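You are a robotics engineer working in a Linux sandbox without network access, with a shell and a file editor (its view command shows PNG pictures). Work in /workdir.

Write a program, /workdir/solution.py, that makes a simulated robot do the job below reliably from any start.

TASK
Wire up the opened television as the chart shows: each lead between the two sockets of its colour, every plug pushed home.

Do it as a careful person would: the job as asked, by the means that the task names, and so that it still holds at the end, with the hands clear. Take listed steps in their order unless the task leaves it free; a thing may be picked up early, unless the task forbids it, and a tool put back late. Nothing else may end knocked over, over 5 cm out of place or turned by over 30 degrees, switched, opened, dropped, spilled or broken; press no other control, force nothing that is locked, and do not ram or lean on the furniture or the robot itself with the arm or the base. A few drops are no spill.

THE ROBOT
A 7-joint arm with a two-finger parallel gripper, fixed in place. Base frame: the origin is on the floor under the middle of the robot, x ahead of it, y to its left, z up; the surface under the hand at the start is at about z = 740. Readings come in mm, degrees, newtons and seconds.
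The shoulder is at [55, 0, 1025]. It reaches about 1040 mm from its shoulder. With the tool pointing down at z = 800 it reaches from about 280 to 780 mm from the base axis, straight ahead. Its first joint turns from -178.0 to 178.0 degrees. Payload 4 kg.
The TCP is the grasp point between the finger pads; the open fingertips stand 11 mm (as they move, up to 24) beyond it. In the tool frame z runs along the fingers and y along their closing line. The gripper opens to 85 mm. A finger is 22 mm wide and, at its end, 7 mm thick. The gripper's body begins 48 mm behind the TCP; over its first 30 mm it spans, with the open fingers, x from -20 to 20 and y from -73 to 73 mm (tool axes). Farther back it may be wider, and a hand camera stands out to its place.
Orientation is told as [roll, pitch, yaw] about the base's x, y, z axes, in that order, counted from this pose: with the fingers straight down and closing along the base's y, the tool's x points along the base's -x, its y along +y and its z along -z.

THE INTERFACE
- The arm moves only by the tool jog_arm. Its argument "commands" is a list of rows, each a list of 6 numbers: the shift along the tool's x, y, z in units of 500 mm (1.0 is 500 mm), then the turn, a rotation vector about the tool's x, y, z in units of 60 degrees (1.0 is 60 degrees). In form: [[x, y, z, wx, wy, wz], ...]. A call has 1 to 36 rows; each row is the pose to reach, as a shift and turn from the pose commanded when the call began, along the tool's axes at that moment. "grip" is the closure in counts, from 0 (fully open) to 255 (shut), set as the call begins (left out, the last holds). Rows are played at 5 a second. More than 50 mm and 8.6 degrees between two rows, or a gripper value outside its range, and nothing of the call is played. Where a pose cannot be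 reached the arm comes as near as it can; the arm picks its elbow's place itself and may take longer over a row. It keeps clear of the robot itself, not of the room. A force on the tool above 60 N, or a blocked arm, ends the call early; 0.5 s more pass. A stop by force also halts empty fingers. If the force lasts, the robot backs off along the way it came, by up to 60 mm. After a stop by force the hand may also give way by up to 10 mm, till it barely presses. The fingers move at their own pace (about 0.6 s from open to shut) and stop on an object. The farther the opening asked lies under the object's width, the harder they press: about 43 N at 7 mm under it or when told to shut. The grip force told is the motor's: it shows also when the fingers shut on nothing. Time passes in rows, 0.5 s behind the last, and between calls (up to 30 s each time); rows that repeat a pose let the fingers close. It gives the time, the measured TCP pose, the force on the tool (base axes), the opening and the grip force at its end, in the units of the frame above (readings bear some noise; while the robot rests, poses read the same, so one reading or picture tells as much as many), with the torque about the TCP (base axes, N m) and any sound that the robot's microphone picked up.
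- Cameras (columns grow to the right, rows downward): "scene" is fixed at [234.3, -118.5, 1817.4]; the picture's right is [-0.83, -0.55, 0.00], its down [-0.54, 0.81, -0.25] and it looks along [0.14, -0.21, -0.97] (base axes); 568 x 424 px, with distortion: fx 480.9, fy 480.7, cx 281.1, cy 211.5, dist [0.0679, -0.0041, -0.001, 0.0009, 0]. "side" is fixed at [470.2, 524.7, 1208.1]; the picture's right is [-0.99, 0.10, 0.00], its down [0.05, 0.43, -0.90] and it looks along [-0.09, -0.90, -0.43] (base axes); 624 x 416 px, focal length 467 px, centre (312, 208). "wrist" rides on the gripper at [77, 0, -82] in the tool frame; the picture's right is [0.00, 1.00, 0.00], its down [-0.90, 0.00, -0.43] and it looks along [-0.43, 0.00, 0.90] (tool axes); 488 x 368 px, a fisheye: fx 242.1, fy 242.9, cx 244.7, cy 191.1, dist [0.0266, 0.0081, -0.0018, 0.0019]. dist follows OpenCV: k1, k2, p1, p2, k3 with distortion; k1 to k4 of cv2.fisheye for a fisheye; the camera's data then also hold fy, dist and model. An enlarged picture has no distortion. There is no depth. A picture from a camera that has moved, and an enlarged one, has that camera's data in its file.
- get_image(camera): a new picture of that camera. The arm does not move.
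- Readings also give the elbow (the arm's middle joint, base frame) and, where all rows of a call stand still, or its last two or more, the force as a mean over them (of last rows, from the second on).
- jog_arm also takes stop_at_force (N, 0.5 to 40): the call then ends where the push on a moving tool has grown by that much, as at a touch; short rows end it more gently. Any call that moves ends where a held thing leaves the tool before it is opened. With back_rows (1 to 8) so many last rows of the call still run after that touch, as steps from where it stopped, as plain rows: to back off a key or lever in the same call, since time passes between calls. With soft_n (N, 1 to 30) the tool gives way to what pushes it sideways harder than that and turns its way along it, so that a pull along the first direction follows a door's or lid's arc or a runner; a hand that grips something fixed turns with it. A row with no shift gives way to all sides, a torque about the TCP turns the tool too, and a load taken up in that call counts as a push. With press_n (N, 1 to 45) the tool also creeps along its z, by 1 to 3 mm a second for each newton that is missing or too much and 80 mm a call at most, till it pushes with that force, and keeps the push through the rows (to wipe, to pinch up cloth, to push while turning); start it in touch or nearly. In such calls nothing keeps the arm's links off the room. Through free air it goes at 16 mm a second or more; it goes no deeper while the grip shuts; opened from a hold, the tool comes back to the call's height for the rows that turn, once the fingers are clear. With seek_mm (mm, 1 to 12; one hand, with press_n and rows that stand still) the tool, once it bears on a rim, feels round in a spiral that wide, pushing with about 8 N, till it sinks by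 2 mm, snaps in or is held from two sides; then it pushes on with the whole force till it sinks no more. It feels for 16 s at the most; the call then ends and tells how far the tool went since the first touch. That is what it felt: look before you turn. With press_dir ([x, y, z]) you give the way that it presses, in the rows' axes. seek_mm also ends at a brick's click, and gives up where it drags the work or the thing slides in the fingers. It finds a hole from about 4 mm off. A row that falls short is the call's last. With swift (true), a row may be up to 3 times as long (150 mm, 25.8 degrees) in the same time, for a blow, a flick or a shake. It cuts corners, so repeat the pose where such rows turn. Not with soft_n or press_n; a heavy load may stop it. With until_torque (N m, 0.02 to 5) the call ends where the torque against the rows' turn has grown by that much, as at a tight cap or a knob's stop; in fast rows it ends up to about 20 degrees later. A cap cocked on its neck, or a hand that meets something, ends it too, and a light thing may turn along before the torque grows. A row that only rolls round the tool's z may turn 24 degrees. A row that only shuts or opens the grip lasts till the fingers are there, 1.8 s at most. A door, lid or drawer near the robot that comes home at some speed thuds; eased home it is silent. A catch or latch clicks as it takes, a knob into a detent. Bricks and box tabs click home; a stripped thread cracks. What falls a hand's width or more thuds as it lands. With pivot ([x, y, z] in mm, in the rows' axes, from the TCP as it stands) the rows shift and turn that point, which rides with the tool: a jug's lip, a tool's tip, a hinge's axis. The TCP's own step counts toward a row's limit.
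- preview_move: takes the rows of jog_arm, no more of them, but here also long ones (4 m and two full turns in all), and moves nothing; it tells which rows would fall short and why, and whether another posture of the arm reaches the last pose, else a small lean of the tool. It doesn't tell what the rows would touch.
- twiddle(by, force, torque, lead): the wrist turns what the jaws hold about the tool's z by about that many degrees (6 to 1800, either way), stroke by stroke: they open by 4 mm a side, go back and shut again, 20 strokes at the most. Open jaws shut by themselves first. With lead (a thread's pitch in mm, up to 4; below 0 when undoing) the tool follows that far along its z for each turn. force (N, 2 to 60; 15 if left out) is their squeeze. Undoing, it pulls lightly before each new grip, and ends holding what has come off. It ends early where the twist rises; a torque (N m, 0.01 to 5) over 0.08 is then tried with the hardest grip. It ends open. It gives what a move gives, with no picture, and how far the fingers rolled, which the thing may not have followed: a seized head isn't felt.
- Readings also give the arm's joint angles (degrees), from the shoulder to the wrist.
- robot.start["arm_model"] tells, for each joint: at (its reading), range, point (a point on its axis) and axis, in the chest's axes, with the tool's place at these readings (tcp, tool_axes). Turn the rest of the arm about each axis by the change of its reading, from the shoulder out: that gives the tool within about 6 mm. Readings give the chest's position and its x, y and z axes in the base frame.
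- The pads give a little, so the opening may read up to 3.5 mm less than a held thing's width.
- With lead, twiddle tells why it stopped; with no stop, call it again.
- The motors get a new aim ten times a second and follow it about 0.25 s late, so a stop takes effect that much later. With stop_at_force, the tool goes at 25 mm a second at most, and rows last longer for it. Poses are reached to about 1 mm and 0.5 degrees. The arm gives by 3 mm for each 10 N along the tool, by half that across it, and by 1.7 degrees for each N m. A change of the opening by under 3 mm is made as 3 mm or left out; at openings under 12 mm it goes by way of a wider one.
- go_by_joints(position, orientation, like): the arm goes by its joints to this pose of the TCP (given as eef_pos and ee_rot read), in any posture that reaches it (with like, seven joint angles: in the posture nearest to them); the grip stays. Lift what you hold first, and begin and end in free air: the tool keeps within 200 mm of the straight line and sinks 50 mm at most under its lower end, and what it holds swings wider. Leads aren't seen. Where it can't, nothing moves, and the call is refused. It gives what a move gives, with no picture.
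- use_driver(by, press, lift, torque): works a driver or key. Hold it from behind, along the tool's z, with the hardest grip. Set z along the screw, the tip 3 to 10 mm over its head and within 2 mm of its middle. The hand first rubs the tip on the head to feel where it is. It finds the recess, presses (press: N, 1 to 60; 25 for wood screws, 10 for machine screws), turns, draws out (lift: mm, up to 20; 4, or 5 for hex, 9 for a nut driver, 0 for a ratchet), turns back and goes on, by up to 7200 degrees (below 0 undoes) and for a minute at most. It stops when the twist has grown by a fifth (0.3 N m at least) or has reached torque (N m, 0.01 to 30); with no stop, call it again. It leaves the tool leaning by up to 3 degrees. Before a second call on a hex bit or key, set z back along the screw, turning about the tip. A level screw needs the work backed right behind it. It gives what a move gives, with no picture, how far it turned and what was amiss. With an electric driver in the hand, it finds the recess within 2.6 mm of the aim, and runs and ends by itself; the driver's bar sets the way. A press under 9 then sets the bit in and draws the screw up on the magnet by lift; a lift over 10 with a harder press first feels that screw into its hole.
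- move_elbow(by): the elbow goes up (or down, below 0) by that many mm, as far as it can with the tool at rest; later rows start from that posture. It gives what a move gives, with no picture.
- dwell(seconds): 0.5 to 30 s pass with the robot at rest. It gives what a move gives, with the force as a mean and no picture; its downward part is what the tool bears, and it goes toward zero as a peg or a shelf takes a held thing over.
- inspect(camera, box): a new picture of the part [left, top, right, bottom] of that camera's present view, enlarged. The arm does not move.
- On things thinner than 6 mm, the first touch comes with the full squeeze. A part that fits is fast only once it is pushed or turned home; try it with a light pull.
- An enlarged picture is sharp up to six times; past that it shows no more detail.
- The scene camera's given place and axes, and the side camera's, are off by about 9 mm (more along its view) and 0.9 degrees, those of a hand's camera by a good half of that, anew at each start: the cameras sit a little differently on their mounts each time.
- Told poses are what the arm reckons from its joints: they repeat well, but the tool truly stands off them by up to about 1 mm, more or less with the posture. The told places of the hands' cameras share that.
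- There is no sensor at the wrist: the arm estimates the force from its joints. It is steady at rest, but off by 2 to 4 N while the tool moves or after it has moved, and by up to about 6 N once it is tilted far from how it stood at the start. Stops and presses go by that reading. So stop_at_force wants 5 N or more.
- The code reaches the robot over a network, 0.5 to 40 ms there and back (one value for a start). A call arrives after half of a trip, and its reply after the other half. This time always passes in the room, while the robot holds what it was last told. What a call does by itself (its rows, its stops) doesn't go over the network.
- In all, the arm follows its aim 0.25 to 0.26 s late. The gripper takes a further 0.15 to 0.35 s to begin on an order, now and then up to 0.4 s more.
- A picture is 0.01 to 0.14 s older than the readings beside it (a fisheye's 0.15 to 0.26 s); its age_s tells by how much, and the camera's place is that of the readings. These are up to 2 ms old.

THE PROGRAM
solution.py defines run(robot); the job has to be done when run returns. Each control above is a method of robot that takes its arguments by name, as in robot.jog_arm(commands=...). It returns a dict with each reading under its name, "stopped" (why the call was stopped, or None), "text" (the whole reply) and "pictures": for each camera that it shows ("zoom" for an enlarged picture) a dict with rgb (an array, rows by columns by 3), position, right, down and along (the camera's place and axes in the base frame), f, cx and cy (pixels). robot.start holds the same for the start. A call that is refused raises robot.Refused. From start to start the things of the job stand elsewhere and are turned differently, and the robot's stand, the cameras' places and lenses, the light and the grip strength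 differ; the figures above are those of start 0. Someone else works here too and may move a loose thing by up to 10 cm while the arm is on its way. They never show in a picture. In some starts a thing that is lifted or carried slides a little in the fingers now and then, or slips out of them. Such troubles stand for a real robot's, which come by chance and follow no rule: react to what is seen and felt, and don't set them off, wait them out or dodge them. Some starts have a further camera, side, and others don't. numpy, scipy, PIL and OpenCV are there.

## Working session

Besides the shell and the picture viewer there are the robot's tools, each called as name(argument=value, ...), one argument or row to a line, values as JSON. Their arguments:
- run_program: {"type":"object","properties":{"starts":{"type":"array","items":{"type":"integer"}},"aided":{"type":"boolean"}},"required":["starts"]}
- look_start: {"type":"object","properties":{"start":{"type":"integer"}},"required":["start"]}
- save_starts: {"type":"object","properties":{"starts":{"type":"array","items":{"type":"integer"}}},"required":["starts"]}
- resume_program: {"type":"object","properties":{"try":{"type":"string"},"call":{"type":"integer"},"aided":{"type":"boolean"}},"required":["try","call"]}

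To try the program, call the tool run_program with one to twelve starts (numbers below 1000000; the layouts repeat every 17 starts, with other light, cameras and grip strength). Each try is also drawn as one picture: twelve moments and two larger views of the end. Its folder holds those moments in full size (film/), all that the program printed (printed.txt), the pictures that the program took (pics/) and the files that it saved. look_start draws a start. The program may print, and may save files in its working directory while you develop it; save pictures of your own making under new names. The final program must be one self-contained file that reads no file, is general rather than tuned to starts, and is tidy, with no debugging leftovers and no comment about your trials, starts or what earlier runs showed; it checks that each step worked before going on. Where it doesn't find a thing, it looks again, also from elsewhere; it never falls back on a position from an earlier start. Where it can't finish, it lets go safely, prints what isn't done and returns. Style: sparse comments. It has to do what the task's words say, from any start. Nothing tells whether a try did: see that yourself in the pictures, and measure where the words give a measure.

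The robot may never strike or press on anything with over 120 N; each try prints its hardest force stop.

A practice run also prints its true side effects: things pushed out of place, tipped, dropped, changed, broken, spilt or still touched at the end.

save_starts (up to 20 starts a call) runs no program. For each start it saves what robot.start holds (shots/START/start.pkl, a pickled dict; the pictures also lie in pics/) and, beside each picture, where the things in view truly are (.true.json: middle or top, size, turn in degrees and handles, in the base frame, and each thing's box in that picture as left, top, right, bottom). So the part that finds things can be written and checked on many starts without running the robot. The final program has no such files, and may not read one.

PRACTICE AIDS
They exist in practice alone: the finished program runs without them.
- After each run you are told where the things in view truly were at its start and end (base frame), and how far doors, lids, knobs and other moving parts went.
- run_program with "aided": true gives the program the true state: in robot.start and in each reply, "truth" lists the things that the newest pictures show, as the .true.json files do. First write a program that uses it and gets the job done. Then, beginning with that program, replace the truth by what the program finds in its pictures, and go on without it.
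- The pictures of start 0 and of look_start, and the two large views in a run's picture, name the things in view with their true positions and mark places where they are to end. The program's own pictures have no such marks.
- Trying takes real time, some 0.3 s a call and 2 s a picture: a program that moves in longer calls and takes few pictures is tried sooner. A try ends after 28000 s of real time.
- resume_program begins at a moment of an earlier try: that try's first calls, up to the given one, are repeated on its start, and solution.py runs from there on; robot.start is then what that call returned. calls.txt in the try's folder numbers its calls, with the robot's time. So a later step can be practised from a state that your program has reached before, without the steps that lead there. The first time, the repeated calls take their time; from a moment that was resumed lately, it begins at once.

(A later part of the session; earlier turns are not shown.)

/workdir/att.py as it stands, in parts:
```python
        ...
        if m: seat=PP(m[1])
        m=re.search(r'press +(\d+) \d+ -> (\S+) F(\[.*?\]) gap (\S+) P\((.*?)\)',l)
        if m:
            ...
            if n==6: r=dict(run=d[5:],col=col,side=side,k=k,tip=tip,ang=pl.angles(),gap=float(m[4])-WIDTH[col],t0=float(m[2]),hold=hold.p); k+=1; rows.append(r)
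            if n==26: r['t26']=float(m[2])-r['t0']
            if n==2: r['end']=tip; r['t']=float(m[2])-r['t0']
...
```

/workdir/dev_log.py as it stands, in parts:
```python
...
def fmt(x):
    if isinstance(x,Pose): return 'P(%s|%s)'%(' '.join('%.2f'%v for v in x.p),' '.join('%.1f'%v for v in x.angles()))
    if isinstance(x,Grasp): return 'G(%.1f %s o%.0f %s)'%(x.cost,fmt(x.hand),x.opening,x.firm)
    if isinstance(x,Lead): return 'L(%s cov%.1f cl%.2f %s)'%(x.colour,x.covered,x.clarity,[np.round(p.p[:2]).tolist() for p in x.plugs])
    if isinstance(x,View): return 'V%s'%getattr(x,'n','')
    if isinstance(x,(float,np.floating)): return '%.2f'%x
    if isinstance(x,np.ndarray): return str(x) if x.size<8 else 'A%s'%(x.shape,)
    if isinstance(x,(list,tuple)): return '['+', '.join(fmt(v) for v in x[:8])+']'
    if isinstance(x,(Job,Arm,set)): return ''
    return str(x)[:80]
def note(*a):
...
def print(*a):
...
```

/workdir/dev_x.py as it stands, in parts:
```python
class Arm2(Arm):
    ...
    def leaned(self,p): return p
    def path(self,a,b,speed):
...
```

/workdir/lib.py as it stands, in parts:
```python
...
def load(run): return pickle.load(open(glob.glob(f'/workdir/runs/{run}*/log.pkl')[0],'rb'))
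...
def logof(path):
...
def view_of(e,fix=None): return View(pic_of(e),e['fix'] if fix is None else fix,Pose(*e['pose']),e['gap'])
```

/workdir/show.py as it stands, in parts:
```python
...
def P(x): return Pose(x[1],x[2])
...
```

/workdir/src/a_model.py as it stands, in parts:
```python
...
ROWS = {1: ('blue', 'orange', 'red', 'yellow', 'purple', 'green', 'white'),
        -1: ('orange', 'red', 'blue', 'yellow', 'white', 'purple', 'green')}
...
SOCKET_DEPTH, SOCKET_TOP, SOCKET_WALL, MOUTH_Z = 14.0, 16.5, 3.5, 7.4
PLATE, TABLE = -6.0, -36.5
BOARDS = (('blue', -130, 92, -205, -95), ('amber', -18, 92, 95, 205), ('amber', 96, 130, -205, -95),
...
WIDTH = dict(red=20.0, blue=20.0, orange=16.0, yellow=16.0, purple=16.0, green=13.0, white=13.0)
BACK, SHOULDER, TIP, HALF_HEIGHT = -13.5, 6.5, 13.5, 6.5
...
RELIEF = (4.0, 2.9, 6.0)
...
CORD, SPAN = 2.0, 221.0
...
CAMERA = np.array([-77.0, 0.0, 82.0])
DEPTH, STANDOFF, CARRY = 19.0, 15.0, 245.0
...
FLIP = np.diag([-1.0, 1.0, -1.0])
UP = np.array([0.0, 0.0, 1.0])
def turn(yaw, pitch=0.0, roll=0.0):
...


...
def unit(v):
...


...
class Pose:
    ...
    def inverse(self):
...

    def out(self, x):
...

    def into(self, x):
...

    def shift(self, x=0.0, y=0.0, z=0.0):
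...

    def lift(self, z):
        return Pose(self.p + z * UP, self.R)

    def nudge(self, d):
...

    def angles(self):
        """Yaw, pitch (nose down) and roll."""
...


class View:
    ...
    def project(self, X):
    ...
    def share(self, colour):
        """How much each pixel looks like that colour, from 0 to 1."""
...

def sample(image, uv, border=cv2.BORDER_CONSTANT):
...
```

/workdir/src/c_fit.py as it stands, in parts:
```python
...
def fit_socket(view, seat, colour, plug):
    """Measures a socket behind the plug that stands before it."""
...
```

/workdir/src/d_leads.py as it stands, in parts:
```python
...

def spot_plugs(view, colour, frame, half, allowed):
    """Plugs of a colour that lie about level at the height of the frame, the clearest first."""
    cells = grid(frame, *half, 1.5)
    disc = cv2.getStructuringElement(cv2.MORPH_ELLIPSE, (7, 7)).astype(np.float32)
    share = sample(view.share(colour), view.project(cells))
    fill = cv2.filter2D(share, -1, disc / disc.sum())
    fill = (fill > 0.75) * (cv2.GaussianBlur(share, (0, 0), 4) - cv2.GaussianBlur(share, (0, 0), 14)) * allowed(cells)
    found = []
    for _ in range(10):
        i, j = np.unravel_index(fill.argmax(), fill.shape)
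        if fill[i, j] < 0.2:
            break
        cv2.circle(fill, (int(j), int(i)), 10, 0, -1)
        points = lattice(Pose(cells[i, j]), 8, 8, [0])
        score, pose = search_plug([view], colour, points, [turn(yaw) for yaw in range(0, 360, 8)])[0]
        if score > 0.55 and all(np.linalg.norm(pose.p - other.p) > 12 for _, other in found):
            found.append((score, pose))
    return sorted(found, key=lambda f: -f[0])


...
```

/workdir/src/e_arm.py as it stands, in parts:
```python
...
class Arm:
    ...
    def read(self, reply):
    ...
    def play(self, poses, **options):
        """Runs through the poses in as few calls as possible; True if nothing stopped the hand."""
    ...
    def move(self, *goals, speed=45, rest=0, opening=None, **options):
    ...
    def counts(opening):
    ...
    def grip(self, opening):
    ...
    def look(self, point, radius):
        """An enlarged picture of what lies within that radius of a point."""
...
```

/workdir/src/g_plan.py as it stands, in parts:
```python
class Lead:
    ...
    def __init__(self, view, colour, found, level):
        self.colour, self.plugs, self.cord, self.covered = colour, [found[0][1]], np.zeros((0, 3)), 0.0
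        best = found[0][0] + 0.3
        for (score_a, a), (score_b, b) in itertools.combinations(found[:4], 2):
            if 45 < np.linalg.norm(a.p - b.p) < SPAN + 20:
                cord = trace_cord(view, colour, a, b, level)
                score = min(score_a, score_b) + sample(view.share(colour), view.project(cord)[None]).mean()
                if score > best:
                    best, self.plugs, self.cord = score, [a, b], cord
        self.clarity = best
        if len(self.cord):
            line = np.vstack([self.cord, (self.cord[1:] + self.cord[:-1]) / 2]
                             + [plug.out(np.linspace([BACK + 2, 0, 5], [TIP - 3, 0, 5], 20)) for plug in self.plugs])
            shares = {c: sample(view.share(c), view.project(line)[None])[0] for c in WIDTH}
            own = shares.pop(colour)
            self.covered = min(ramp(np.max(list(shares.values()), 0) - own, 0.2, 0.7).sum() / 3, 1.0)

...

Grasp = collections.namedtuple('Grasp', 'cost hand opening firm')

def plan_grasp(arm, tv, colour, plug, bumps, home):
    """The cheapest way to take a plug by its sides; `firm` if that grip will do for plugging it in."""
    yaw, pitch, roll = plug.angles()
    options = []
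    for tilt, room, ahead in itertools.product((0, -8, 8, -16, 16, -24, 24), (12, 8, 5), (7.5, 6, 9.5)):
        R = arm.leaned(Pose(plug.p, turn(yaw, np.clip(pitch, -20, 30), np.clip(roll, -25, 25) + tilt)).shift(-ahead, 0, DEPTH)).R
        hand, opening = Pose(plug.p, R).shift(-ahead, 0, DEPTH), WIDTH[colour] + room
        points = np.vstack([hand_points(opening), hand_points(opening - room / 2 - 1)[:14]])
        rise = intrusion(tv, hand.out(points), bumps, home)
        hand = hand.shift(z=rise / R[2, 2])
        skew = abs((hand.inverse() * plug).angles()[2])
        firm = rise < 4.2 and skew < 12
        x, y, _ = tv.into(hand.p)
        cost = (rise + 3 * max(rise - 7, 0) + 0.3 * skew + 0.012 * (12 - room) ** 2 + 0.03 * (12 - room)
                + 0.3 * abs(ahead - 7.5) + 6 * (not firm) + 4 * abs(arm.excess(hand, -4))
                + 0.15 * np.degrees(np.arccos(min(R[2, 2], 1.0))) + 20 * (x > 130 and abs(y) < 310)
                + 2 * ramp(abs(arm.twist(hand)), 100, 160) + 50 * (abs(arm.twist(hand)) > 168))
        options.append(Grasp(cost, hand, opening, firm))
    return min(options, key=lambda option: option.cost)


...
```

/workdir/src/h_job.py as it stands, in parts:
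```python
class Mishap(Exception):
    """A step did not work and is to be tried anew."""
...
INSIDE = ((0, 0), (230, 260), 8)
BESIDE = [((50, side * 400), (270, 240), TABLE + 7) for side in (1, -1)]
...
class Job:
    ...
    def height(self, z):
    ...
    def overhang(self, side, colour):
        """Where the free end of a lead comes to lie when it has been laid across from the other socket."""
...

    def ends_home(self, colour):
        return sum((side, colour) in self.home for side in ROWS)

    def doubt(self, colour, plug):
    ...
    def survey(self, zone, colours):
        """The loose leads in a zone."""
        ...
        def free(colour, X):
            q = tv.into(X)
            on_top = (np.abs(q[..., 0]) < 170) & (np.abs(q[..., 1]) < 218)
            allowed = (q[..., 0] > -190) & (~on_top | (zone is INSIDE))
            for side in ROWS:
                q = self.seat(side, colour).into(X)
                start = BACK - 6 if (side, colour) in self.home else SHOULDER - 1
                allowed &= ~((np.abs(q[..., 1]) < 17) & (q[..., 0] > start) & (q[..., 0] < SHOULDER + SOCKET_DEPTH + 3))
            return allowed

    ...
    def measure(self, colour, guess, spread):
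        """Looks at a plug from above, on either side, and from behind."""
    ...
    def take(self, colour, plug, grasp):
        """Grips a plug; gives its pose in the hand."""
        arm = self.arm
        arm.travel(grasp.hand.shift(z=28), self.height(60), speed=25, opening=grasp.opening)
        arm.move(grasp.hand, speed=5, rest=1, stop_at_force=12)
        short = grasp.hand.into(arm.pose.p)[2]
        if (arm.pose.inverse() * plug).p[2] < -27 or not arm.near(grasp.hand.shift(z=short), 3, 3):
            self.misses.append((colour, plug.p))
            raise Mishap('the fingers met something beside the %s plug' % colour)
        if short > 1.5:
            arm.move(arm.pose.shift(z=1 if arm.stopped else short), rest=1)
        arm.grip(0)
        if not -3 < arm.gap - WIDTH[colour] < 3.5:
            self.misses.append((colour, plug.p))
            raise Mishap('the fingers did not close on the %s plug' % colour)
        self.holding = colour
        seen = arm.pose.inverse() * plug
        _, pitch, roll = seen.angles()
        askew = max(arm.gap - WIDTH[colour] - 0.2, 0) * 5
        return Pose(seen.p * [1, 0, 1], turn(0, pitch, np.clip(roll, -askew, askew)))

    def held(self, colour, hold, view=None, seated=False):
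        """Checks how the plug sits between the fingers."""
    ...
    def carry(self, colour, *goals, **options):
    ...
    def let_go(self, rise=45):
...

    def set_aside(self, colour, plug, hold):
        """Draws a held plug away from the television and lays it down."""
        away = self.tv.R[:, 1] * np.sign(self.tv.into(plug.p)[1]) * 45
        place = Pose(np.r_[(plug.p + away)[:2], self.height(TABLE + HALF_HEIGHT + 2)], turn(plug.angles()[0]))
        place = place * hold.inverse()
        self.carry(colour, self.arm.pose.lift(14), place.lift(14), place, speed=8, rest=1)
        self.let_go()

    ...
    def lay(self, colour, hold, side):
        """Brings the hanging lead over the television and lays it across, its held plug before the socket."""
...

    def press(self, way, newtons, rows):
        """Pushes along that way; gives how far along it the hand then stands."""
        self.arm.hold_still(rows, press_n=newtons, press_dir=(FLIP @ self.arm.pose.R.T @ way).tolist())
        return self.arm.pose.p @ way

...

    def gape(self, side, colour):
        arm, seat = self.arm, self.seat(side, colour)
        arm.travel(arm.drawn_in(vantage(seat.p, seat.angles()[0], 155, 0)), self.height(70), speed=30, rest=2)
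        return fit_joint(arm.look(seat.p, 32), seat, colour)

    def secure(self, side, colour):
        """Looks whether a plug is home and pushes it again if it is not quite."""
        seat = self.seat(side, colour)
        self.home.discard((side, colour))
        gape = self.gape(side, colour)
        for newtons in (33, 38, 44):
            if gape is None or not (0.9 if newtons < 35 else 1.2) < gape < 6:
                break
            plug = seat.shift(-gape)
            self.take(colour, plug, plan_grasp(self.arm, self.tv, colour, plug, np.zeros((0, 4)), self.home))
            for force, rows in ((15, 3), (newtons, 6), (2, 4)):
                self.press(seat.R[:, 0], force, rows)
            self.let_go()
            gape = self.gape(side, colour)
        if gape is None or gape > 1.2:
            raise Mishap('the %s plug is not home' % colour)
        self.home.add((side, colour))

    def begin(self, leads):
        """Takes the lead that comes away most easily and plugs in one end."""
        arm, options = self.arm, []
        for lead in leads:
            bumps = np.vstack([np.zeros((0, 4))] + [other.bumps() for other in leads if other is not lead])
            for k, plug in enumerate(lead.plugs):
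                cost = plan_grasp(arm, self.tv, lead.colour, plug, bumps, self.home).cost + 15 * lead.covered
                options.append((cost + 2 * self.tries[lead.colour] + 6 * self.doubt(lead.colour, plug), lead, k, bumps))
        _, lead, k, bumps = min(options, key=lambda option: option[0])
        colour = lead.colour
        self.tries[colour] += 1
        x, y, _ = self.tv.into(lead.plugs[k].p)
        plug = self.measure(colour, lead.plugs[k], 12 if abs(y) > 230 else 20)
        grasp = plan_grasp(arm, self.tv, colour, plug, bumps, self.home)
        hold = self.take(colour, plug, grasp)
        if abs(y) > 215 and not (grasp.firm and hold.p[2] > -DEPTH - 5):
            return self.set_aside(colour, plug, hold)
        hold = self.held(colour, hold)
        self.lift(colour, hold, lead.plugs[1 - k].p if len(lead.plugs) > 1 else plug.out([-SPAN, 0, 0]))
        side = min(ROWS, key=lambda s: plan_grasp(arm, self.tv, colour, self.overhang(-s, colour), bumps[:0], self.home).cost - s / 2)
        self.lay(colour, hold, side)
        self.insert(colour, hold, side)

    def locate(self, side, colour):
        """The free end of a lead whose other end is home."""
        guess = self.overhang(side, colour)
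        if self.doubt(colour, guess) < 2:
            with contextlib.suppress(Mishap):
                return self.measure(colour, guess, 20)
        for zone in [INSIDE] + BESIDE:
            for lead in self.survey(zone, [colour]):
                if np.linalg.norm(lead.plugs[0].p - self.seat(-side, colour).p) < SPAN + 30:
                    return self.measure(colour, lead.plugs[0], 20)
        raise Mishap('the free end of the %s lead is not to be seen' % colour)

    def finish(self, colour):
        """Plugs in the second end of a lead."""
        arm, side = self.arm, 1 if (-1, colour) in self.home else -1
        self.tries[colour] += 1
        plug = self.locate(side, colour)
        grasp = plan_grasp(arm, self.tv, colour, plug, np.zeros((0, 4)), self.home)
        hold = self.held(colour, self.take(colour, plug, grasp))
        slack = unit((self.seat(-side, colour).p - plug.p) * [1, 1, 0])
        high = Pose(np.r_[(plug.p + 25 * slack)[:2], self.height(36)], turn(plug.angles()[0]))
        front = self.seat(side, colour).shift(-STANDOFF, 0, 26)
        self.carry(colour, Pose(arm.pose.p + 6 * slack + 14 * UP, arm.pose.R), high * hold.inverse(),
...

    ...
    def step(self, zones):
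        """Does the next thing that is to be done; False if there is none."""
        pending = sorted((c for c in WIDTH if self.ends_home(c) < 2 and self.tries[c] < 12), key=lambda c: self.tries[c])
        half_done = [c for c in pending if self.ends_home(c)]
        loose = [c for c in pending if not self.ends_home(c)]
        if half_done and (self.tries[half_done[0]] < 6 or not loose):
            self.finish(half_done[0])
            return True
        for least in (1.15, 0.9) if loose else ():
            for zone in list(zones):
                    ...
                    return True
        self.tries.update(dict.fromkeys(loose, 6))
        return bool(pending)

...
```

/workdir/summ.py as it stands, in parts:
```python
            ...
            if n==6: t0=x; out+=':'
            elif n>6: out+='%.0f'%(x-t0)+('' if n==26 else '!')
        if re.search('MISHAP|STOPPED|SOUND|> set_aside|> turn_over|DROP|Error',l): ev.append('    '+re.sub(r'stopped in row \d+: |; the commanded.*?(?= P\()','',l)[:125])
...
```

```bash
cd /workdir && cat > sub.py <<'EOF'
def sub(f,a,b):
    f='/workdir/src/'+f; s=open(f).read(); assert s.count(a)>=1,(f,a); open(f,'w').write(s.replace(a,b,1))
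def between(f,a,b,new):
    f='/workdir/src/'+f; s=open(f).read(); i=s.index(a); j=s.index(b,i) if b else len(s); open(f,'w').write(s[:i]+new+s[j:])
EOF
python3 - <<'EOF'
from sub import *
between('h_job.py','    def press(','    def gape(','''    def press(self, way, newtons, rows, tip=None):
        """Pushes along that way, rocking about the plug's tip if that is given; gives how far the hand has come."""
        options = dict(press_n=newtons, press_dir=(FLIP @ self.arm.pose.R.T @ way).tolist())
        poses = [self.arm.pose] * rows
        if tip is not None:
            rocks = ((0, -2, 0), (2, -2, 1), (0, 0, 1.5), (-2, 1, 0), (0, 0, -1.5), (2, -2, -1), (-2, -2, 0), (0, -1, 0))
            poses[:0] = [(self.arm.pose * tip).nudge([0, 0, 0, *rock]) * tip.inverse() for rock in rocks]
            poses[len(rocks):] = [poses[len(rocks) - 1]] * rows
        self.arm.play(poses, **options)
        return self.arm.pose.p @ way

    def push_in(self, seat, hold, forces):
        """Pushes until the nose has sunk in; gives where it touched and how far it went from there."""
        way = seat.R[:, 0]
        touch = self.press(way, 6, 5)
        contact = seat.into((self.arm.pose * hold).out([TIP, 0, 0]))[0] - SHOULDER
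        travel = self.press(way, 26, 6) - touch
        for newtons in forces:
            if travel < 5.3:
                travel = self.press(way, newtons, 4, hold.shift(TIP)) - touch
        return contact, self.press(way, 2, 4) - touch

    def insert(self, colour, hold, side):
        """Lines the held plug up with its socket and pushes it in, harder and off centre only if it must."""
        arm, seat, travel = self.arm, self.seat(side, colour), 0
        for attempt, (aside, up) in enumerate(((0, 0), (0, 0), (0, 1.5), (0, -1.5), (1.2, 0), (-1.2, 0), (0, 0))):
            self.carry(colour, seat.shift(-STANDOFF) * hold.inverse(), speed=5, rest=2, stop_at_force=12)
            view = arm.look(seat.out([-5, 0, 0]), 30)
            hold = self.held(colour, hold, view)
            found, agreement = fit_socket(view, seat, colour, arm.pose * hold)
            if agreement > 0.45:
                seat = found
            if not (-27 < hold.p[2] < -12 and 2 < hold.p[0] < 15):
                break
            self.carry(colour, seat.shift(SHOULDER - TIP - 2, aside, up + 0.2) * hold.inverse(), speed=4, rest=2)
            contact, travel = self.push_in(seat, hold, (26, 33, 42)[:1 + (attempt > 0) + (attempt > 5)])
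            slip = (self.held(colour, hold, seated=True).p - hold.p)[0] / 0.6
            travel += min(slip + 0.7, 0)
            if travel > 3.5:
                break
            if abs(contact - 0.3) > 2:
                # The touch tells the plug's distance from the camera, which the picture leaves open.
                sight = hold.p - CAMERA
                hold = Pose(hold.p - sight * np.clip(contact - 0.3, -4, 4) / sight[0], hold.R)
            arm.move(arm.pose.shift(x=-5), speed=3, rest=1)
        if travel <= 3.5:
            raise Mishap('the %s plug does not go in' % colour)
        self.let_go()
        self.secure(side, colour)

''')
sub('h_job.py','''            self.take(colour, plug, plan_grasp(self.arm, self.tv, colour, plug, np.zeros((0, 4)), self.home))
            for force, rows in ((15, 3), (newtons, 6), (2, 4)):
                self.press(seat.R[:, 0], force, rows)
''','''            hold = self.take(colour, plug, self.plan(colour, plug))
            self.press(seat.R[:, 0], newtons, 5, hold.shift(TIP))
            self.press(seat.R[:, 0], 2, 4)
''')
between('h_job.py','    def set_aside(','    def lift(','''    def set_aside(self, colour, plug, hold, bumps):
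        """Lays a held plug down where the fingers can get at it better."""
        flat = Pose(np.r_[plug.p[:2], self.height(TABLE + HALF_HEIGHT)], turn(plug.angles()[0]))
        places = [flat.shift(x, y) for x in (0, -12, 15) for y in (-45, 45, -25, 25)]
        place = min(places, key=lambda p: self.plan(colour, p, bumps).cost + max(0, -150 - self.tv.into(p.p)[0]))
        place = self.arm.leaned(place.lift(2) * hold.inverse())
        self.carry(colour, self.arm.pose.lift(14), place.lift(16), place, speed=8, rest=1)
        self.let_go()

''')
sub('h_job.py','    def ends_home(','''    def plan(self, colour, plug, bumps=np.zeros((0, 4))):
        return plan_grasp(self.arm, self.tv, colour, plug, bumps, self.home)

    def first_side(self, colour):
        """The socket to begin with, so that the free end comes to lie clear of tall parts."""
        return min(ROWS, key=lambda side: max(self.plan(colour, self.overhang(-side, colour).shift(y=drift)).cost
                                              for drift in (-12, 0, 12)) - 2 * side)

    def ends_home(''')
between('h_job.py','    def begin(','    def locate(','''    def begin(self, leads):
        """Takes the lead that comes away most easily and plugs in one end."""
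        options = []
        for lead in leads:
            bumps = np.vstack([np.zeros((0, 4))] + [other.bumps() for other in leads if other is not lead])
            for k, plug in enumerate(lead.plugs):
                cost = self.plan(lead.colour, plug, bumps).cost + 40 * lead.covered
                options.append((cost + 2 * self.tries[lead.colour] + 10 * self.doubt(lead.colour, plug), lead, k, bumps))
        _, lead, k, bumps = min(options, key=lambda option: option[0])
        colour, on_table = lead.colour, abs(self.tv.into(lead.plugs[k].p)[1]) > 218
        plug = self.measure(colour, lead.plugs[k], 12 if on_table else 20)
        hold = self.take(colour, plug, self.plan(colour, plug, bumps))
        if on_table and hold.p[2] < -DEPTH - 4.8:
            return self.set_aside(colour, plug, hold, bumps)
        hold, side = self.held(colour, hold), self.first_side(colour)
        self.lift(colour, hold, lead.plugs[1 - k].p if len(lead.plugs) > 1 else plug.out([-SPAN, 0, 0]))
        self.lay(colour, hold, side)
        self.insert(colour, hold, side)

''')
sub('h_job.py','''        grasp = plan_grasp(arm, self.tv, colour, plug, np.zeros((0, 4)), self.home)
        hold = self.held(colour, self.take(colour, plug, grasp))''','''        hold = self.held(colour, self.take(colour, plug, self.plan(colour, plug)))''')
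sub('h_job.py','''        arm = self.arm
        arm.travel(grasp.hand.shift(z=28)''','''        arm = self.arm
        if grasp.hand.into(plug.p)[2] < -28:
            self.misses.append((colour, plug.p))
            raise Mishap('there is no room for the fingers beside the %s plug' % colour)
        self.tries[colour] += 1
        arm.travel(grasp.hand.shift(z=28)''')
sub('h_job.py',"(arm.pose.inverse() * plug).p[2] < -27 or","arm.pose.into(plug.p)[2] < -28.5 or")
sub('h_job.py',"self.tries[c] < 12","self.tries[c] < 20")
sub('h_job.py',"self.tries[half_done[0]] < 6","self.tries[half_done[0]] < 10")
sub('h_job.py',"dict.fromkeys(loose, 6)","dict.fromkeys(loose, 10)")
sub('h_job.py',"(1.15, 0.9)","(1.15, 0.8)")
sub('h_job.py',"            for side in ROWS:\n                q = self.seat","            if colour == 'blue':\n                allowed &= (np.abs(np.abs(q[..., :2]) - CLAMP) > 22).any(-1)\n            for side in ROWS:\n                q = self.seat")
sub('a_model.py',"PLATE, TABLE = -6.0, -36.5","PLATE, TABLE, CLAMP = -6.0, -36.5, (150.0, 140.0)")
sub('g_plan.py',"'cost hand opening firm'","'cost hand opening'")
sub('g_plan.py',"; `firm` if that grip will do for plugging it in","")
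sub('g_plan.py',"        firm = rise < 4.2 and skew < 12\n","")
sub('g_plan.py',"6 * (not firm)","6 * (rise > 4.2)")
sub('g_plan.py',"hand, opening, firm)","hand, opening)")
sub('g_plan.py',"best = found[0][0] + 0.3","best = found[0][0]")
sub('g_plan.py',"score = min(score_a, score_b) + sample(view.share(colour), view.project(cord)[None]).mean()","score = min(score_a, score_b) + ridge(view, colour, cord[None]).mean() - 0.4")
sub('d_leads.py','def spot_plugs(','''def ridge(view, colour, lines):
    """How clearly a cord of that colour runs along each of the lines."""
    across = unit(np.cross(np.gradient(lines, axis=1), UP))
    left, on, right = (sample(view.share(colour), view.project(lines + d * across)) for d in (-6, 0, 6))
    return (on - (left + right) / 2).mean(1)


def tail(view, colour, plug):
    """How clearly a cord leaves the plug."""
    s = np.arange(2.0, 36.0, 2.0)
    lines = [np.c_[BACK - RELIEF[2] - s, slope * s + bend * s * s, 0 * s]
             for slope in np.linspace(-0.3, 0.3, 9) for bend in np.linspace(-0.012, 0.012, 9)]
    return ridge(view, colour, plug.out(np.array(lines))).max()


def spot_plugs(''')
sub('d_leads.py',"found.append((score, pose))","found.append((score + 0.5 * tail(view, colour, pose), pose))")
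s=open('dev_log.py').read().replace("'G(%.1f %s o%.0f %s)'%(x.cost,fmt(x.hand),x.opening,x.firm)","'G(%.1f %s o%.0f)'%(x.cost,fmt(x.hand),x.opening)"); open('dev_log.py','w').write(s)
for f in ('summ.py','att.py'):
    s=open(f).read().replace(r"press +(\d+) \d+ ->",r"press +(\d+) [^>]*->"); open(f,'w').write(s)
s=open('summ.py').read().replace("('' if n==26 else '!')","('' if n==26 else '!')").replace("out+='%.0f'%(x-t0)+","out+=('~' if 'P(' in l.split('->')[0] else '')+'%.0f'%(x-t0)+"); open('summ.py','w').write(s)
s=open('att.py').read().replace("if n==26: r['t26']","if n==26 and 't26' not in r: r['t26']"); open('att.py','w').write(s)
EOF
cat > dev_drop.py <<'EOF'
_carry=Job.carry; RNG=[None]; DROPS=[0]
def carry_dropping(self,colour,*goals,**options):
    if RNG[0] is None: RNG[0]=np.random.default_rng(int(self.arm.lens['rgb'].sum())%100000+SEED)
    rng=RNG[0]; arm=self.arm; poses,last=[],arm.pose
    for g in goals: poses+=[arm.leaned(p) for p in arm.path(last,g,options.get('speed',45))]; last=g
    if len(poses)>7 and 'stop_at_force' not in options and DROPS[0]<MAXDROPS and rng.random()<CHANCE:
        k=rng.integers(1,len(poses)-1); DROPS[0]+=1
        arm.play(poses[:k]); note('DROP',colour,TAG[0],k,len(poses),np.round(self.tv.into(arm.pose.p)))
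        arm.play(poses[k:k+1]*4,grip=arm.counts(WIDTH[colour]+14)); arm.move(arm.pose.lift(25),rest=2); arm.grip(0)
        raise Mishap('the %s plug was lost or caught on the way'%colour)
    return _carry(self,colour,*goals,**options)
Job.carry=carry_dropping
SEED,CHANCE,MAXDROPS=0,0.2,5
EOF
cat > t17.py <<'EOF'
from show import *
class Rb: pass
for s in (3,5,10,11):
    D=logof(f'019_start{s}'); rb=Rb(); rb.start=pickle.load(open(f'shots/{s}/start.pkl','rb')); rb.start.setdefault('stopped',None)
    job=Job(rb); job.tv=Pose(*D['tv']); print(s,{c:job.first_side(c) for c in WIDTH})
job.arm.travel=lambda *a,**k:0; job.arm.raise_elbow=lambda:0
for n,zone,home in ((97,BESIDE[1],'red orange purple green yellow'),(101,BESIDE[1],'red orange purple green yellow'),(116,BESIDE[1],'red orange purple green yellow white'),(118,INSIDE,'red orange purple green yellow white'),(118,INSIDE,'')):
    job.home={(sd,c) for sd in ROWS for c in home.split()}; job.arm.look=lambda *a:view_of(D['log'][n]); t=time.time()
    print(n,[(l.colour,round(l.clarity,2),round(l.covered,1),[np.round(job.tv.into(p.p)[:2]).tolist() for p in l.plugs]) for l in job.survey(zone,[c for c in WIDTH if c not in home])],'%.1f'%(time.time()-t))
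EOF
python3 t17.py
```

```text
3 {'red': -1, 'blue': 1, 'orange': -1, 'yellow': 1, 'purple': 1, 'green': 1, 'white': 1}
5 {'red': -1, 'blue': 1, 'orange': -1, 'yellow': 1, 'purple': 1, 'green': 1, 'white': 1}
10 {'red': -1, 'blue': 1, 'orange': -1, 'yellow': 1, 'purple': 1, 'green': 1, 'white': 1}
11 {'red': -1, 'blue': 1, 'orange': -1, 'yellow': 1, 'purple': 1, 'green': 1, 'white': 1}
97 [('blue', np.float32(1.85), np.float32(0.0), [[170.0, -321.0], [-20.0, -432.0]]), ('white', np.float32(1.62), 1.0, [[133.0, -391.0], [-79.0, -447.0]])] 0.5
101 [('blue', np.float32(1.98), np.float32(0.0), [[152.0, -339.0], [-16.0, -478.0]]), ('white', np.float32(1.78), 1.0, [[-78.0, -446.0], [133.0, -390.0]])] 0.6
116 [('blue', np.float32(1.23), 0.0, [[-88.0, -334.0]])] 0.2
118 [('blue', np.float32(0.78), 0.0, [[-2.0, -191.0]])] 0.5
118 [('red', np.float32(1.51), np.float32(0.0), [[39.0, 86.0], [76.0, -87.0]]), ('blue', np.float32(0.78), 0.0, [[-2.0, -191.0]]), ('orange', np.float32(1.48), np.float32(0.0), [[77.0, 86.0], [113.0, -87.0]]), ('yellow', np.float32(1.15), np.float32(0.0), [[0.0, 86.0], [0.0, -86.0]]), ('purple', np.float32(1.33), 1.0, [[-37.0, 86.0], [-76.0, -86.0]]), ('green', np.float32(0.97), 1.0, [[-114.0, -86.0], [-76.0, 87.0]]), ('white', np.float32(0.83), 0.0, [[100.0, 145.0]])] 2.6
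```

```bash
cd /workdir && ls && cat build.sh && wc -l src/* && cat src/a_model.py src/e_arm.py
```

```text
Z.npy
att.py
base.py
build.sh
calib0.py
dev1.py
dev2.py
dev3.py
dev_drop.py
dev_log.py
dev_x.py
h3.npy
last.py
lib.py
mont.py
pics
presses.py
runs
shots
show.py
solution.py
src
start0
sub.py
summ.py
t1.py
t10.py
t11.py
t12.py
t13.py
t14.py
t15.py
t16.py
t17.py
t2.py
t3.py
t4.py
t5.py
t6.py
t7.py
t8.py
t9.py
v
#!/bin/bash
# usage: build.sh [dev files...]
cd /workdir
if [ -n "$1" ]; then cat src/[a-y]_*.py "$@" > solution.py; else cat src/[a-z]_*.py > solution.py; fi
python3 -c "import ast;ast.parse(open('solution.py').read())"
  174 src/a_model.py
   62 src/b_tv.py
  250 src/c_fit.py
  121 src/d_leads.py
  181 src/e_arm.py
   34 src/f_setup.py
   82 src/g_plan.py
  319 src/h_job.py
 1223 total
"""Wires up the opened television: each lead between the two sockets of its colour."""
import collections
import contextlib
import itertools

import cv2
import numpy as np
from scipy.optimize import least_squares
from scipy.spatial.transform import Rotation

# Television frame: x towards the chart, y to the left, z up from the boards' faces (mm).
ROWS = {1: ('blue', 'orange', 'red', 'yellow', 'purple', 'green', 'white'),
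        -1: ('orange', 'red', 'blue', 'yellow', 'white', 'purple', 'green')}
PITCH, FACE = 38.0, 95.0
SOCKET_DEPTH, SOCKET_TOP, SOCKET_WALL, MOUTH_Z = 14.0, 16.5, 3.5, 7.4
PLATE, TABLE, CLAMP = -6.0, -36.5, (150.0, 140.0)
BOARDS = (('blue', -130, 92, -205, -95), ('amber', -18, 92, 95, 205), ('amber', 96, 130, -205, -95),
          ('green', 96, 130, 95, 205), ('green', -57, -21, 95, 205), ('grey', -130, 130, -90, 90))
# The mat, the casing, its clamps and the tall parts: x from, x to, y from, y to, top.
PARTS = ((-154, 154, -229, 229, -29), (-140, 140, -215, 215, -6), (-140, 140, 90, 215, 1), (-140, 140, -215, -90, 1),
         (-168, -130, -155, 155, 4), (130, 168, -155, 155, 4),
         (64, 76, -140, -128, 19), (17, 53, -184, -148, 14), (-46, -14, -198, -186, 19),
         (-100, -76, -197, -166, 10), (34, 64, 145, 181, 21), (74, 86, 169, 199, 19),
         (8, 20, 133, 145, 19), (8, 20, 186, 198, 19), (-116, -62, 136, 201, 16))

# Plug frame: x along the nose, z up, origin halfway between the back and the tip.
WIDTH = dict(red=20.0, blue=20.0, orange=16.0, yellow=16.0, purple=16.0, green=13.0, white=13.0)
BACK, SHOULDER, TIP, HALF_HEIGHT = -13.5, 6.5, 13.5, 6.5
NOSE_INSET, NOSE_HALF_HEIGHT, BEVEL, NOSE_BEVEL = 2.0, 3.0, 1.0, 0.75
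RELIEF = (4.0, 2.9, 6.0)
MOUTH = (1.65, 3.1)
CORD, SPAN = 2.0, 221.0

# Hand frame: at the TCP, z up the fingers, x away from the camera; a held plug has the same axes.
FINGERTIP, FINGER_HALF_WIDTH, FINGER_THICKNESS = 24.0, 11.0, 7.0
CAMERA = np.array([-77.0, 0.0, 82.0])
DEPTH, STANDOFF, CARRY = 19.0, 15.0, 245.0

# Hue, the deviations at which it counts fully and not at all, and the saturation it needs.
HUES = dict(red=(1, 9, 15, 0.48), orange=(22, 9, 13, 0.55), yellow=(50, 9, 14, 0.55), green=(128, 25, 40, 0.35),
            blue=(221, 14, 24, 0.42), purple=(278, 18, 30, 0.32), amber=(38, 8, 14, 0.38))

FLIP = np.diag([-1.0, 1.0, -1.0])
UP = np.array([0.0, 0.0, 1.0])


def turn(yaw, pitch=0.0, roll=0.0):
    return Rotation.from_euler('xyz', [roll, pitch, yaw], degrees=True).as_matrix()


def wrap(angle):
    return (angle + 180.0) % 360.0 - 180.0


def unit(v):
    return v / (np.linalg.norm(v, axis=-1, keepdims=True) + 1e-12)


def ramp(x, zero, one):
    return np.clip((x - zero) / (one - zero), 0, 1)


class Pose:
    def __init__(self, p, R=None):
        self.p = np.array(p, float)
        self.R = np.eye(3) if R is None else np.array(R, float)

    def __mul__(self, other):
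        return Pose(self.out(other.p), self.R @ other.R)

    def inverse(self):
        return Pose(-self.R.T @ self.p, self.R.T)

    def out(self, x):
        return np.asarray(x, float) @ self.R.T + self.p

    def into(self, x):
        return (np.asarray(x, float) - self.p) @ self.R

    def shift(self, x=0.0, y=0.0, z=0.0):
        return Pose(self.out([x, y, z]), self.R)

    def lift(self, z):
        return Pose(self.p + z * UP, self.R)

    def nudge(self, d):
        return self * Pose(d[:3], Rotation.from_rotvec(d[3:6], degrees=True).as_matrix())

    def angles(self):
        """Yaw, pitch (nose down) and roll."""
        return Rotation.from_matrix(self.R).as_euler('xyz', degrees=True)[::-1]


class View:
    """A picture with its camera; `fix` corrects the camera's told place."""

    def __init__(self, picture, fix=np.zeros(6), hand=None, gap=85.0):
        self.rgb = np.ascontiguousarray(picture['rgb'], np.uint8)
        u, _, v = np.linalg.svd(np.array([picture['right'], picture['down'], picture['along']], float).T)
        self.told = Pose(picture['position'], u @ v)
        self.cam = self.told.nudge(fix)
        self.f = np.array([picture['f'], picture.get('fy', picture['f'])], float)
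        self.c = np.array([picture['cx'], picture['cy']], float)
        self.model, self.dist = picture.get('model'), picture.get('dist')
        self.hand, self.gap, self.cache = hand, gap, {}

    def project(self, X):
        x = self.cam.into(X)
        q = x[..., :2] / np.maximum(x[..., 2:], 1.0)
        if self.dist is not None:
            k, r2 = self.dist, np.minimum((q * q).sum(-1, keepdims=True), 1e4)
            if self.model == 'fisheye':
                t = np.arctan(np.sqrt(r2))
                q = q * t * np.polyval([k[3], k[2], k[1], k[0], 1], t * t) / np.sqrt(r2 + 1e-12)
            else:
                q = q * np.polyval([k[4], k[1], k[0], 1], np.minimum(r2, 1.0))
        return q * self.f + self.c

    def rays(self, uv):
        q = (np.asarray(uv, float) - self.c) / self.f
        return unit(np.concatenate([q, np.ones_like(q[..., :1])], -1) @ self.cam.R.T)

    def ground(self, uv, z):
        d = self.rays(uv)
        return self.cam.p + d * (z - self.cam.p[2]) / d[..., 2:]

    def scale(self, X):
        return self.f[0] / max(self.cam.into(X)[2], 1.0)

    def inside(self, uv, margin=0):
        h, w = self.rgb.shape[:2]
        return (uv >= margin).all(-1) & (uv[..., 0] <= w - 1 - margin) & (uv[..., 1] <= h - 1 - margin)

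    def hidden(self, X):
        """Which points the fingers may hide."""
        if self.hand is None:
            return np.zeros(X.shape[:-1], bool)
        eye, X = self.hand.into(self.cam.p), self.hand.into(X)
        tip, inner = np.interp(self.gap, (15, 35, 52, 85), (FINGERTIP, 23, 21, 12)), self.gap / 2 + 0.8
        eye = np.where(X[..., 1:2] < 0, eye * [1, -1, 1], eye)
        X = np.concatenate([X[..., :1], np.abs(X[..., 1:2]), X[..., 2:]], -1)
        return (blocked(eye, X, (-12, inner, -tip - 1), (12, inner + 9, 40 - tip))
                | blocked(eye, X, (-16, inner + 3, 17 - tip), (16, inner + 45, 90 - tip)))

    def share(self, colour):
        """How much each pixel looks like that colour, from 0 to 1."""
        if colour not in self.cache:
            self.cache[colour] = colour_share(self.rgb, colour)
        return self.cache[colour]


def sample(image, uv, border=cv2.BORDER_CONSTANT):
    return cv2.remap(image, uv.astype(np.float32), None, cv2.INTER_LINEAR, borderMode=border)


def grid(frame, half_x, half_y, step, z=0.0):
    xs, ys = np.arange(-half_x, half_x + 1e-6, step), np.arange(-half_y, half_y + 1e-6, step)
    return frame.out(np.stack(np.broadcast_arrays(xs[:, None], ys[None, :], z), -1))


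def colour_share(rgb, colour):
    hue, sat, value = cv2.split(cv2.cvtColor(cv2.GaussianBlur(rgb.astype(np.float32), (0, 0), 0.7) / 255,
                                             cv2.COLOR_RGB2HSV))
    if colour == 'grey':
        return ramp(sat, 0.25, 0.15) * ramp(value, 0.2, 0.3)
    if colour == 'black':
        return ramp(value, 0.24, 0.14)
    if colour == 'white':
        level = min(np.median(np.r_[value[sat < 0.25], 0.4]), 0.42)
        return ramp(sat, 0.32, 0.2) * ramp(value / level, 1.2, 1.55)
    centre, full, none, least = HUES[colour]
    return ramp(np.abs(wrap(hue - centre)), none, full) * ramp(sat / least, 0.8, 1.2) * ramp(value, 0.07, 0.14)


class Trouble(Exception):
    pass


class Arm:
    """Moves the hand without winding up the wrist, and takes pictures with it."""

    def __init__(self, robot):
        self.robot, self.fix = robot, np.zeros(6)
        self.read(robot.start)
        self.lens = robot.start['pictures']['wrist']
        self.mount = self.pose.inverse() * View(self.lens).told
        model = robot.start['arm_model']
        point = np.array(model['point']) + robot.start['chest position']
        self.shoulder = np.r_[point[0, :2], point[1, 2]]
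        upper = np.linalg.norm(np.cross(point[3] - point[1], model['axis'][1]))
        lower = np.linalg.norm(np.cross(point[5] - point[3], model['axis'][3]))
        folded = np.radians(np.abs(model['range'][3]).max())
        self.span = np.hypot(upper + lower * np.cos(folded), lower * np.sin(folded)) + 3, upper + lower - 8
        self.wrist = np.linalg.norm(np.subtract(model['point'][5], model['tcp']))

    def read(self, reply):
        roll, pitch, yaw = reply['ee_rot']
        self.pose = Pose(reply['eef_pos'], turn(yaw, pitch, roll))
        self.gap, self.force = reply['finger_gap'], np.array(reply['force'], float)
        self.joints, self.stopped = np.array(reply['joint angles']), reply['stopped']
        return reply

    def bearing(self, p):
        return np.degrees(np.arctan2(*(p - self.shoulder)[1::-1]))

    def twist(self, pose):
        """About what the last joint reads at this pose."""
        return wrap(pose.angles()[0] - self.bearing(pose.out([0, 0, self.wrist])) - 180)

    def excess(self, pose, margin=0.0):
        """How far the wrist would be beyond the arm's stretch; below 0, inside its fold."""
        distance = np.linalg.norm(pose.out([0, 0, self.wrist]) - self.shoulder)
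        return distance - np.clip(distance, self.span[0] + margin, self.span[1] - margin)

    def leaned(self, pose):
        """The pose, with the hand leaning as far as its place requires."""
        axis = turn(self.bearing(pose.p)) @ [0, -0.5 * np.sign(self.excess(pose)), 0]
        for _ in range(80):
            if not self.excess(pose):
                break
            pose = Pose(pose.p, Rotation.from_rotvec(axis, degrees=True).as_matrix() @ pose.R)
        return pose

    def drawn_in(self, pose):
        """The pose, shifted into the arm's reach."""
        step = turn(self.bearing(pose.p)) @ [-4 * np.sign(self.excess(pose, 10)), 0, 0]
        for _ in range(120):
            if not self.excess(pose, 10):
                break
            pose = Pose(pose.p + step, pose.R)
        return pose

    def path(self, a, b, speed):
        """Poses from a to b, one for each row; long ways go round the robot's column."""
        ends = []
        for pose in (a, b):
            out, (yaw, pitch, roll) = pose.p - self.shoulder, pose.angles()
            twist = wrap(yaw - self.bearing(pose.p) - 180)
            ends.append([self.bearing(pose.p), np.hypot(*out[:2]), pose.p[2], twist, pitch, roll])
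        ends = np.array(ends)
        angle = np.degrees(Rotation.from_matrix(a.R.T @ b.R).magnitude())
        if angle < 20:
            ends[1, 3] = ends[0, 3] + wrap(ends[1, 3] - ends[0, 3])
        elif abs(ends[0, 3] - self.joints[6]) > 270 and a is self.pose:
            ends[0, 3] += 360 * np.sign(self.joints[6])
        change = ends[1] - ends[0]
        straight = np.linalg.norm(b.p - a.p) < 160
        length = np.linalg.norm(b.p - a.p) if straight else np.linalg.norm(
            [np.radians(change[0]) * ends[:, 1].max(), change[1], change[2]])
        swing = np.linalg.norm([change[0] + change[3], change[4], change[5]])
        count = max(1, int(np.ceil(max(length / speed, swing / min(7.5, 2 + speed / 5)))))
        poses = []
        for t in np.arange(1, count + 1) / count:
            bearing, radius, z, twist, pitch, roll = ends[0] + t * change
            p = np.r_[self.shoulder[:2], z] + turn(bearing) @ [radius, 0, 0]
            poses.append(Pose(a.p + t * (b.p - a.p) if straight else p, turn(bearing + twist + 180, pitch, roll)))
        return poses

    def play(self, poses, **options):
        """Runs through the poses in as few calls as possible; True if nothing stopped the hand."""
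        poses = list(poses)
        while poses:
            rows, last = [], self.pose
            while poses and len(rows) < 36:
                pose, gap = poses[0], last.inverse() * poses[0]
                excess = max(np.linalg.norm(gap.p) / 49, np.degrees(Rotation.from_matrix(gap.R).magnitude()) / 8.4)
                if excess > 1:
                    pose = last.nudge(np.r_[gap.p, Rotation.from_matrix(gap.R).as_rotvec(degrees=True)] / np.ceil(excess))
                step = self.pose.inverse() * pose
                swing = Rotation.from_matrix(step.R).as_rotvec(degrees=True)
                if np.linalg.norm(swing) > 170:
                    break
                rows.append([float(v) for v in np.r_[FLIP @ step.p / 500, FLIP @ swing / 60]])
                last = pose
                if excess <= 1:
                    poses.pop(0)
            self.read(self.robot.jog_arm(commands=rows, **options))
            options.pop('grip', None)
            if self.stopped or not self.near(last, 8, 5):
                return False
        return True

    def near(self, pose, mm, degrees):
        gap = self.pose.inverse() * pose
        return np.linalg.norm(gap.p) < mm and np.degrees(Rotation.from_matrix(gap.R).magnitude()) < degrees

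    def move(self, *goals, speed=45, rest=0, opening=None, **options):
        poses, last = [], self.pose
        for goal in goals:
            poses += [self.leaned(p) for p in self.path(last, goal, speed)]
            last = goal
        if opening is not None:
            options['grip'] = self.counts(opening)
        return self.play(poses + poses[-1:] * rest, **options)

    def travel(self, goal, height, speed=45, **options):
        """Up to at least that height, across and down."""
        goals = [goal]
        if np.linalg.norm((goal.p - self.pose.p)[:2]) > 120 or not self.near(Pose(self.pose.p, goal.R), 1, 25):
            goals = [p.lift(height - p.p[2]) for p in (self.pose, goal) if p.p[2] < height - 5] + goals
        if not self.move(*goals, speed=speed, **options):
            self.move(self.pose.lift(max(height - self.pose.p[2], 20)))
            self.unwind(goal.lift(max(height - goal.p[2], 0)))
            if not self.move(goal, speed=speed, **options):
                raise Trouble('the hand cannot get to %s' % np.round(goal.p))

    def unwind(self, goal):
        """Goes to a pose in free air with the elbow up."""
        goal = self.leaned(goal)
        like = [self.bearing(goal.p), 25, 0, 95, 0, 60, float(np.clip(self.twist(goal), -170, 170))]
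        try:
            self.read(self.robot.go_by_joints(position=goal.p.tolist(), orientation=goal.angles()[::-1].tolist(),
                                              like=[float(v) for v in like]))
        except self.robot.Refused:
            pass

    def raise_elbow(self):
        if abs(self.joints[2]) > 20:
            try:
                self.read(self.robot.move_elbow(by=250))
            except self.robot.Refused:
                pass

    def hold_still(self, rows, **options):
        return self.read(self.robot.jog_arm(commands=[[0.0] * 6] * rows, **options))

    @staticmethod
    def counts(opening):
        return int(np.clip(round(3 * (85.2 - opening)), 0, 255))

    def grip(self, opening):
        self.hold_still(1, grip=self.counts(opening))

    def look(self, point, radius):
        """An enlarged picture of what lies within that radius of a point."""
        lens = View(self.lens)
        lens.cam = (self.pose * self.mount).nudge(self.fix)
        sight = np.asarray(point, float) - lens.cam.p
        rim = [point + s * radius * unit(axis - sight * (axis @ sight) / (sight @ sight))
               for axis in lens.cam.R.T[:2] for s in (-1, 1)]
        uv, size = lens.project(np.array(rim)), np.array(lens.rgb.shape[1::-1])
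        low = np.clip(uv.min(0), 0, size - 30)
        high = np.clip(uv.max(0), low + 30, size)
        reply = self.robot.inspect(camera='wrist', box=[int(v) for v in np.r_[low, high]])
        self.picture = dict(reply['pictures']['zoom'], position=self.pose.out(self.mount.p))
        return View(self.picture, self.fix, self.pose, self.gap)


def vantage(point, yaw, distance, slant, pitch=0.0, aside=0.0):
    """A pose of the hand whose camera sees the point from that distance, `slant` degrees off the vertical."""
    R = turn(yaw, pitch)
    sight = turn(yaw, 90 - slant) @ [1, 0, 0]
    return Pose(point - distance * sight - R @ (CAMERA - [0, aside, 0]), R)
```

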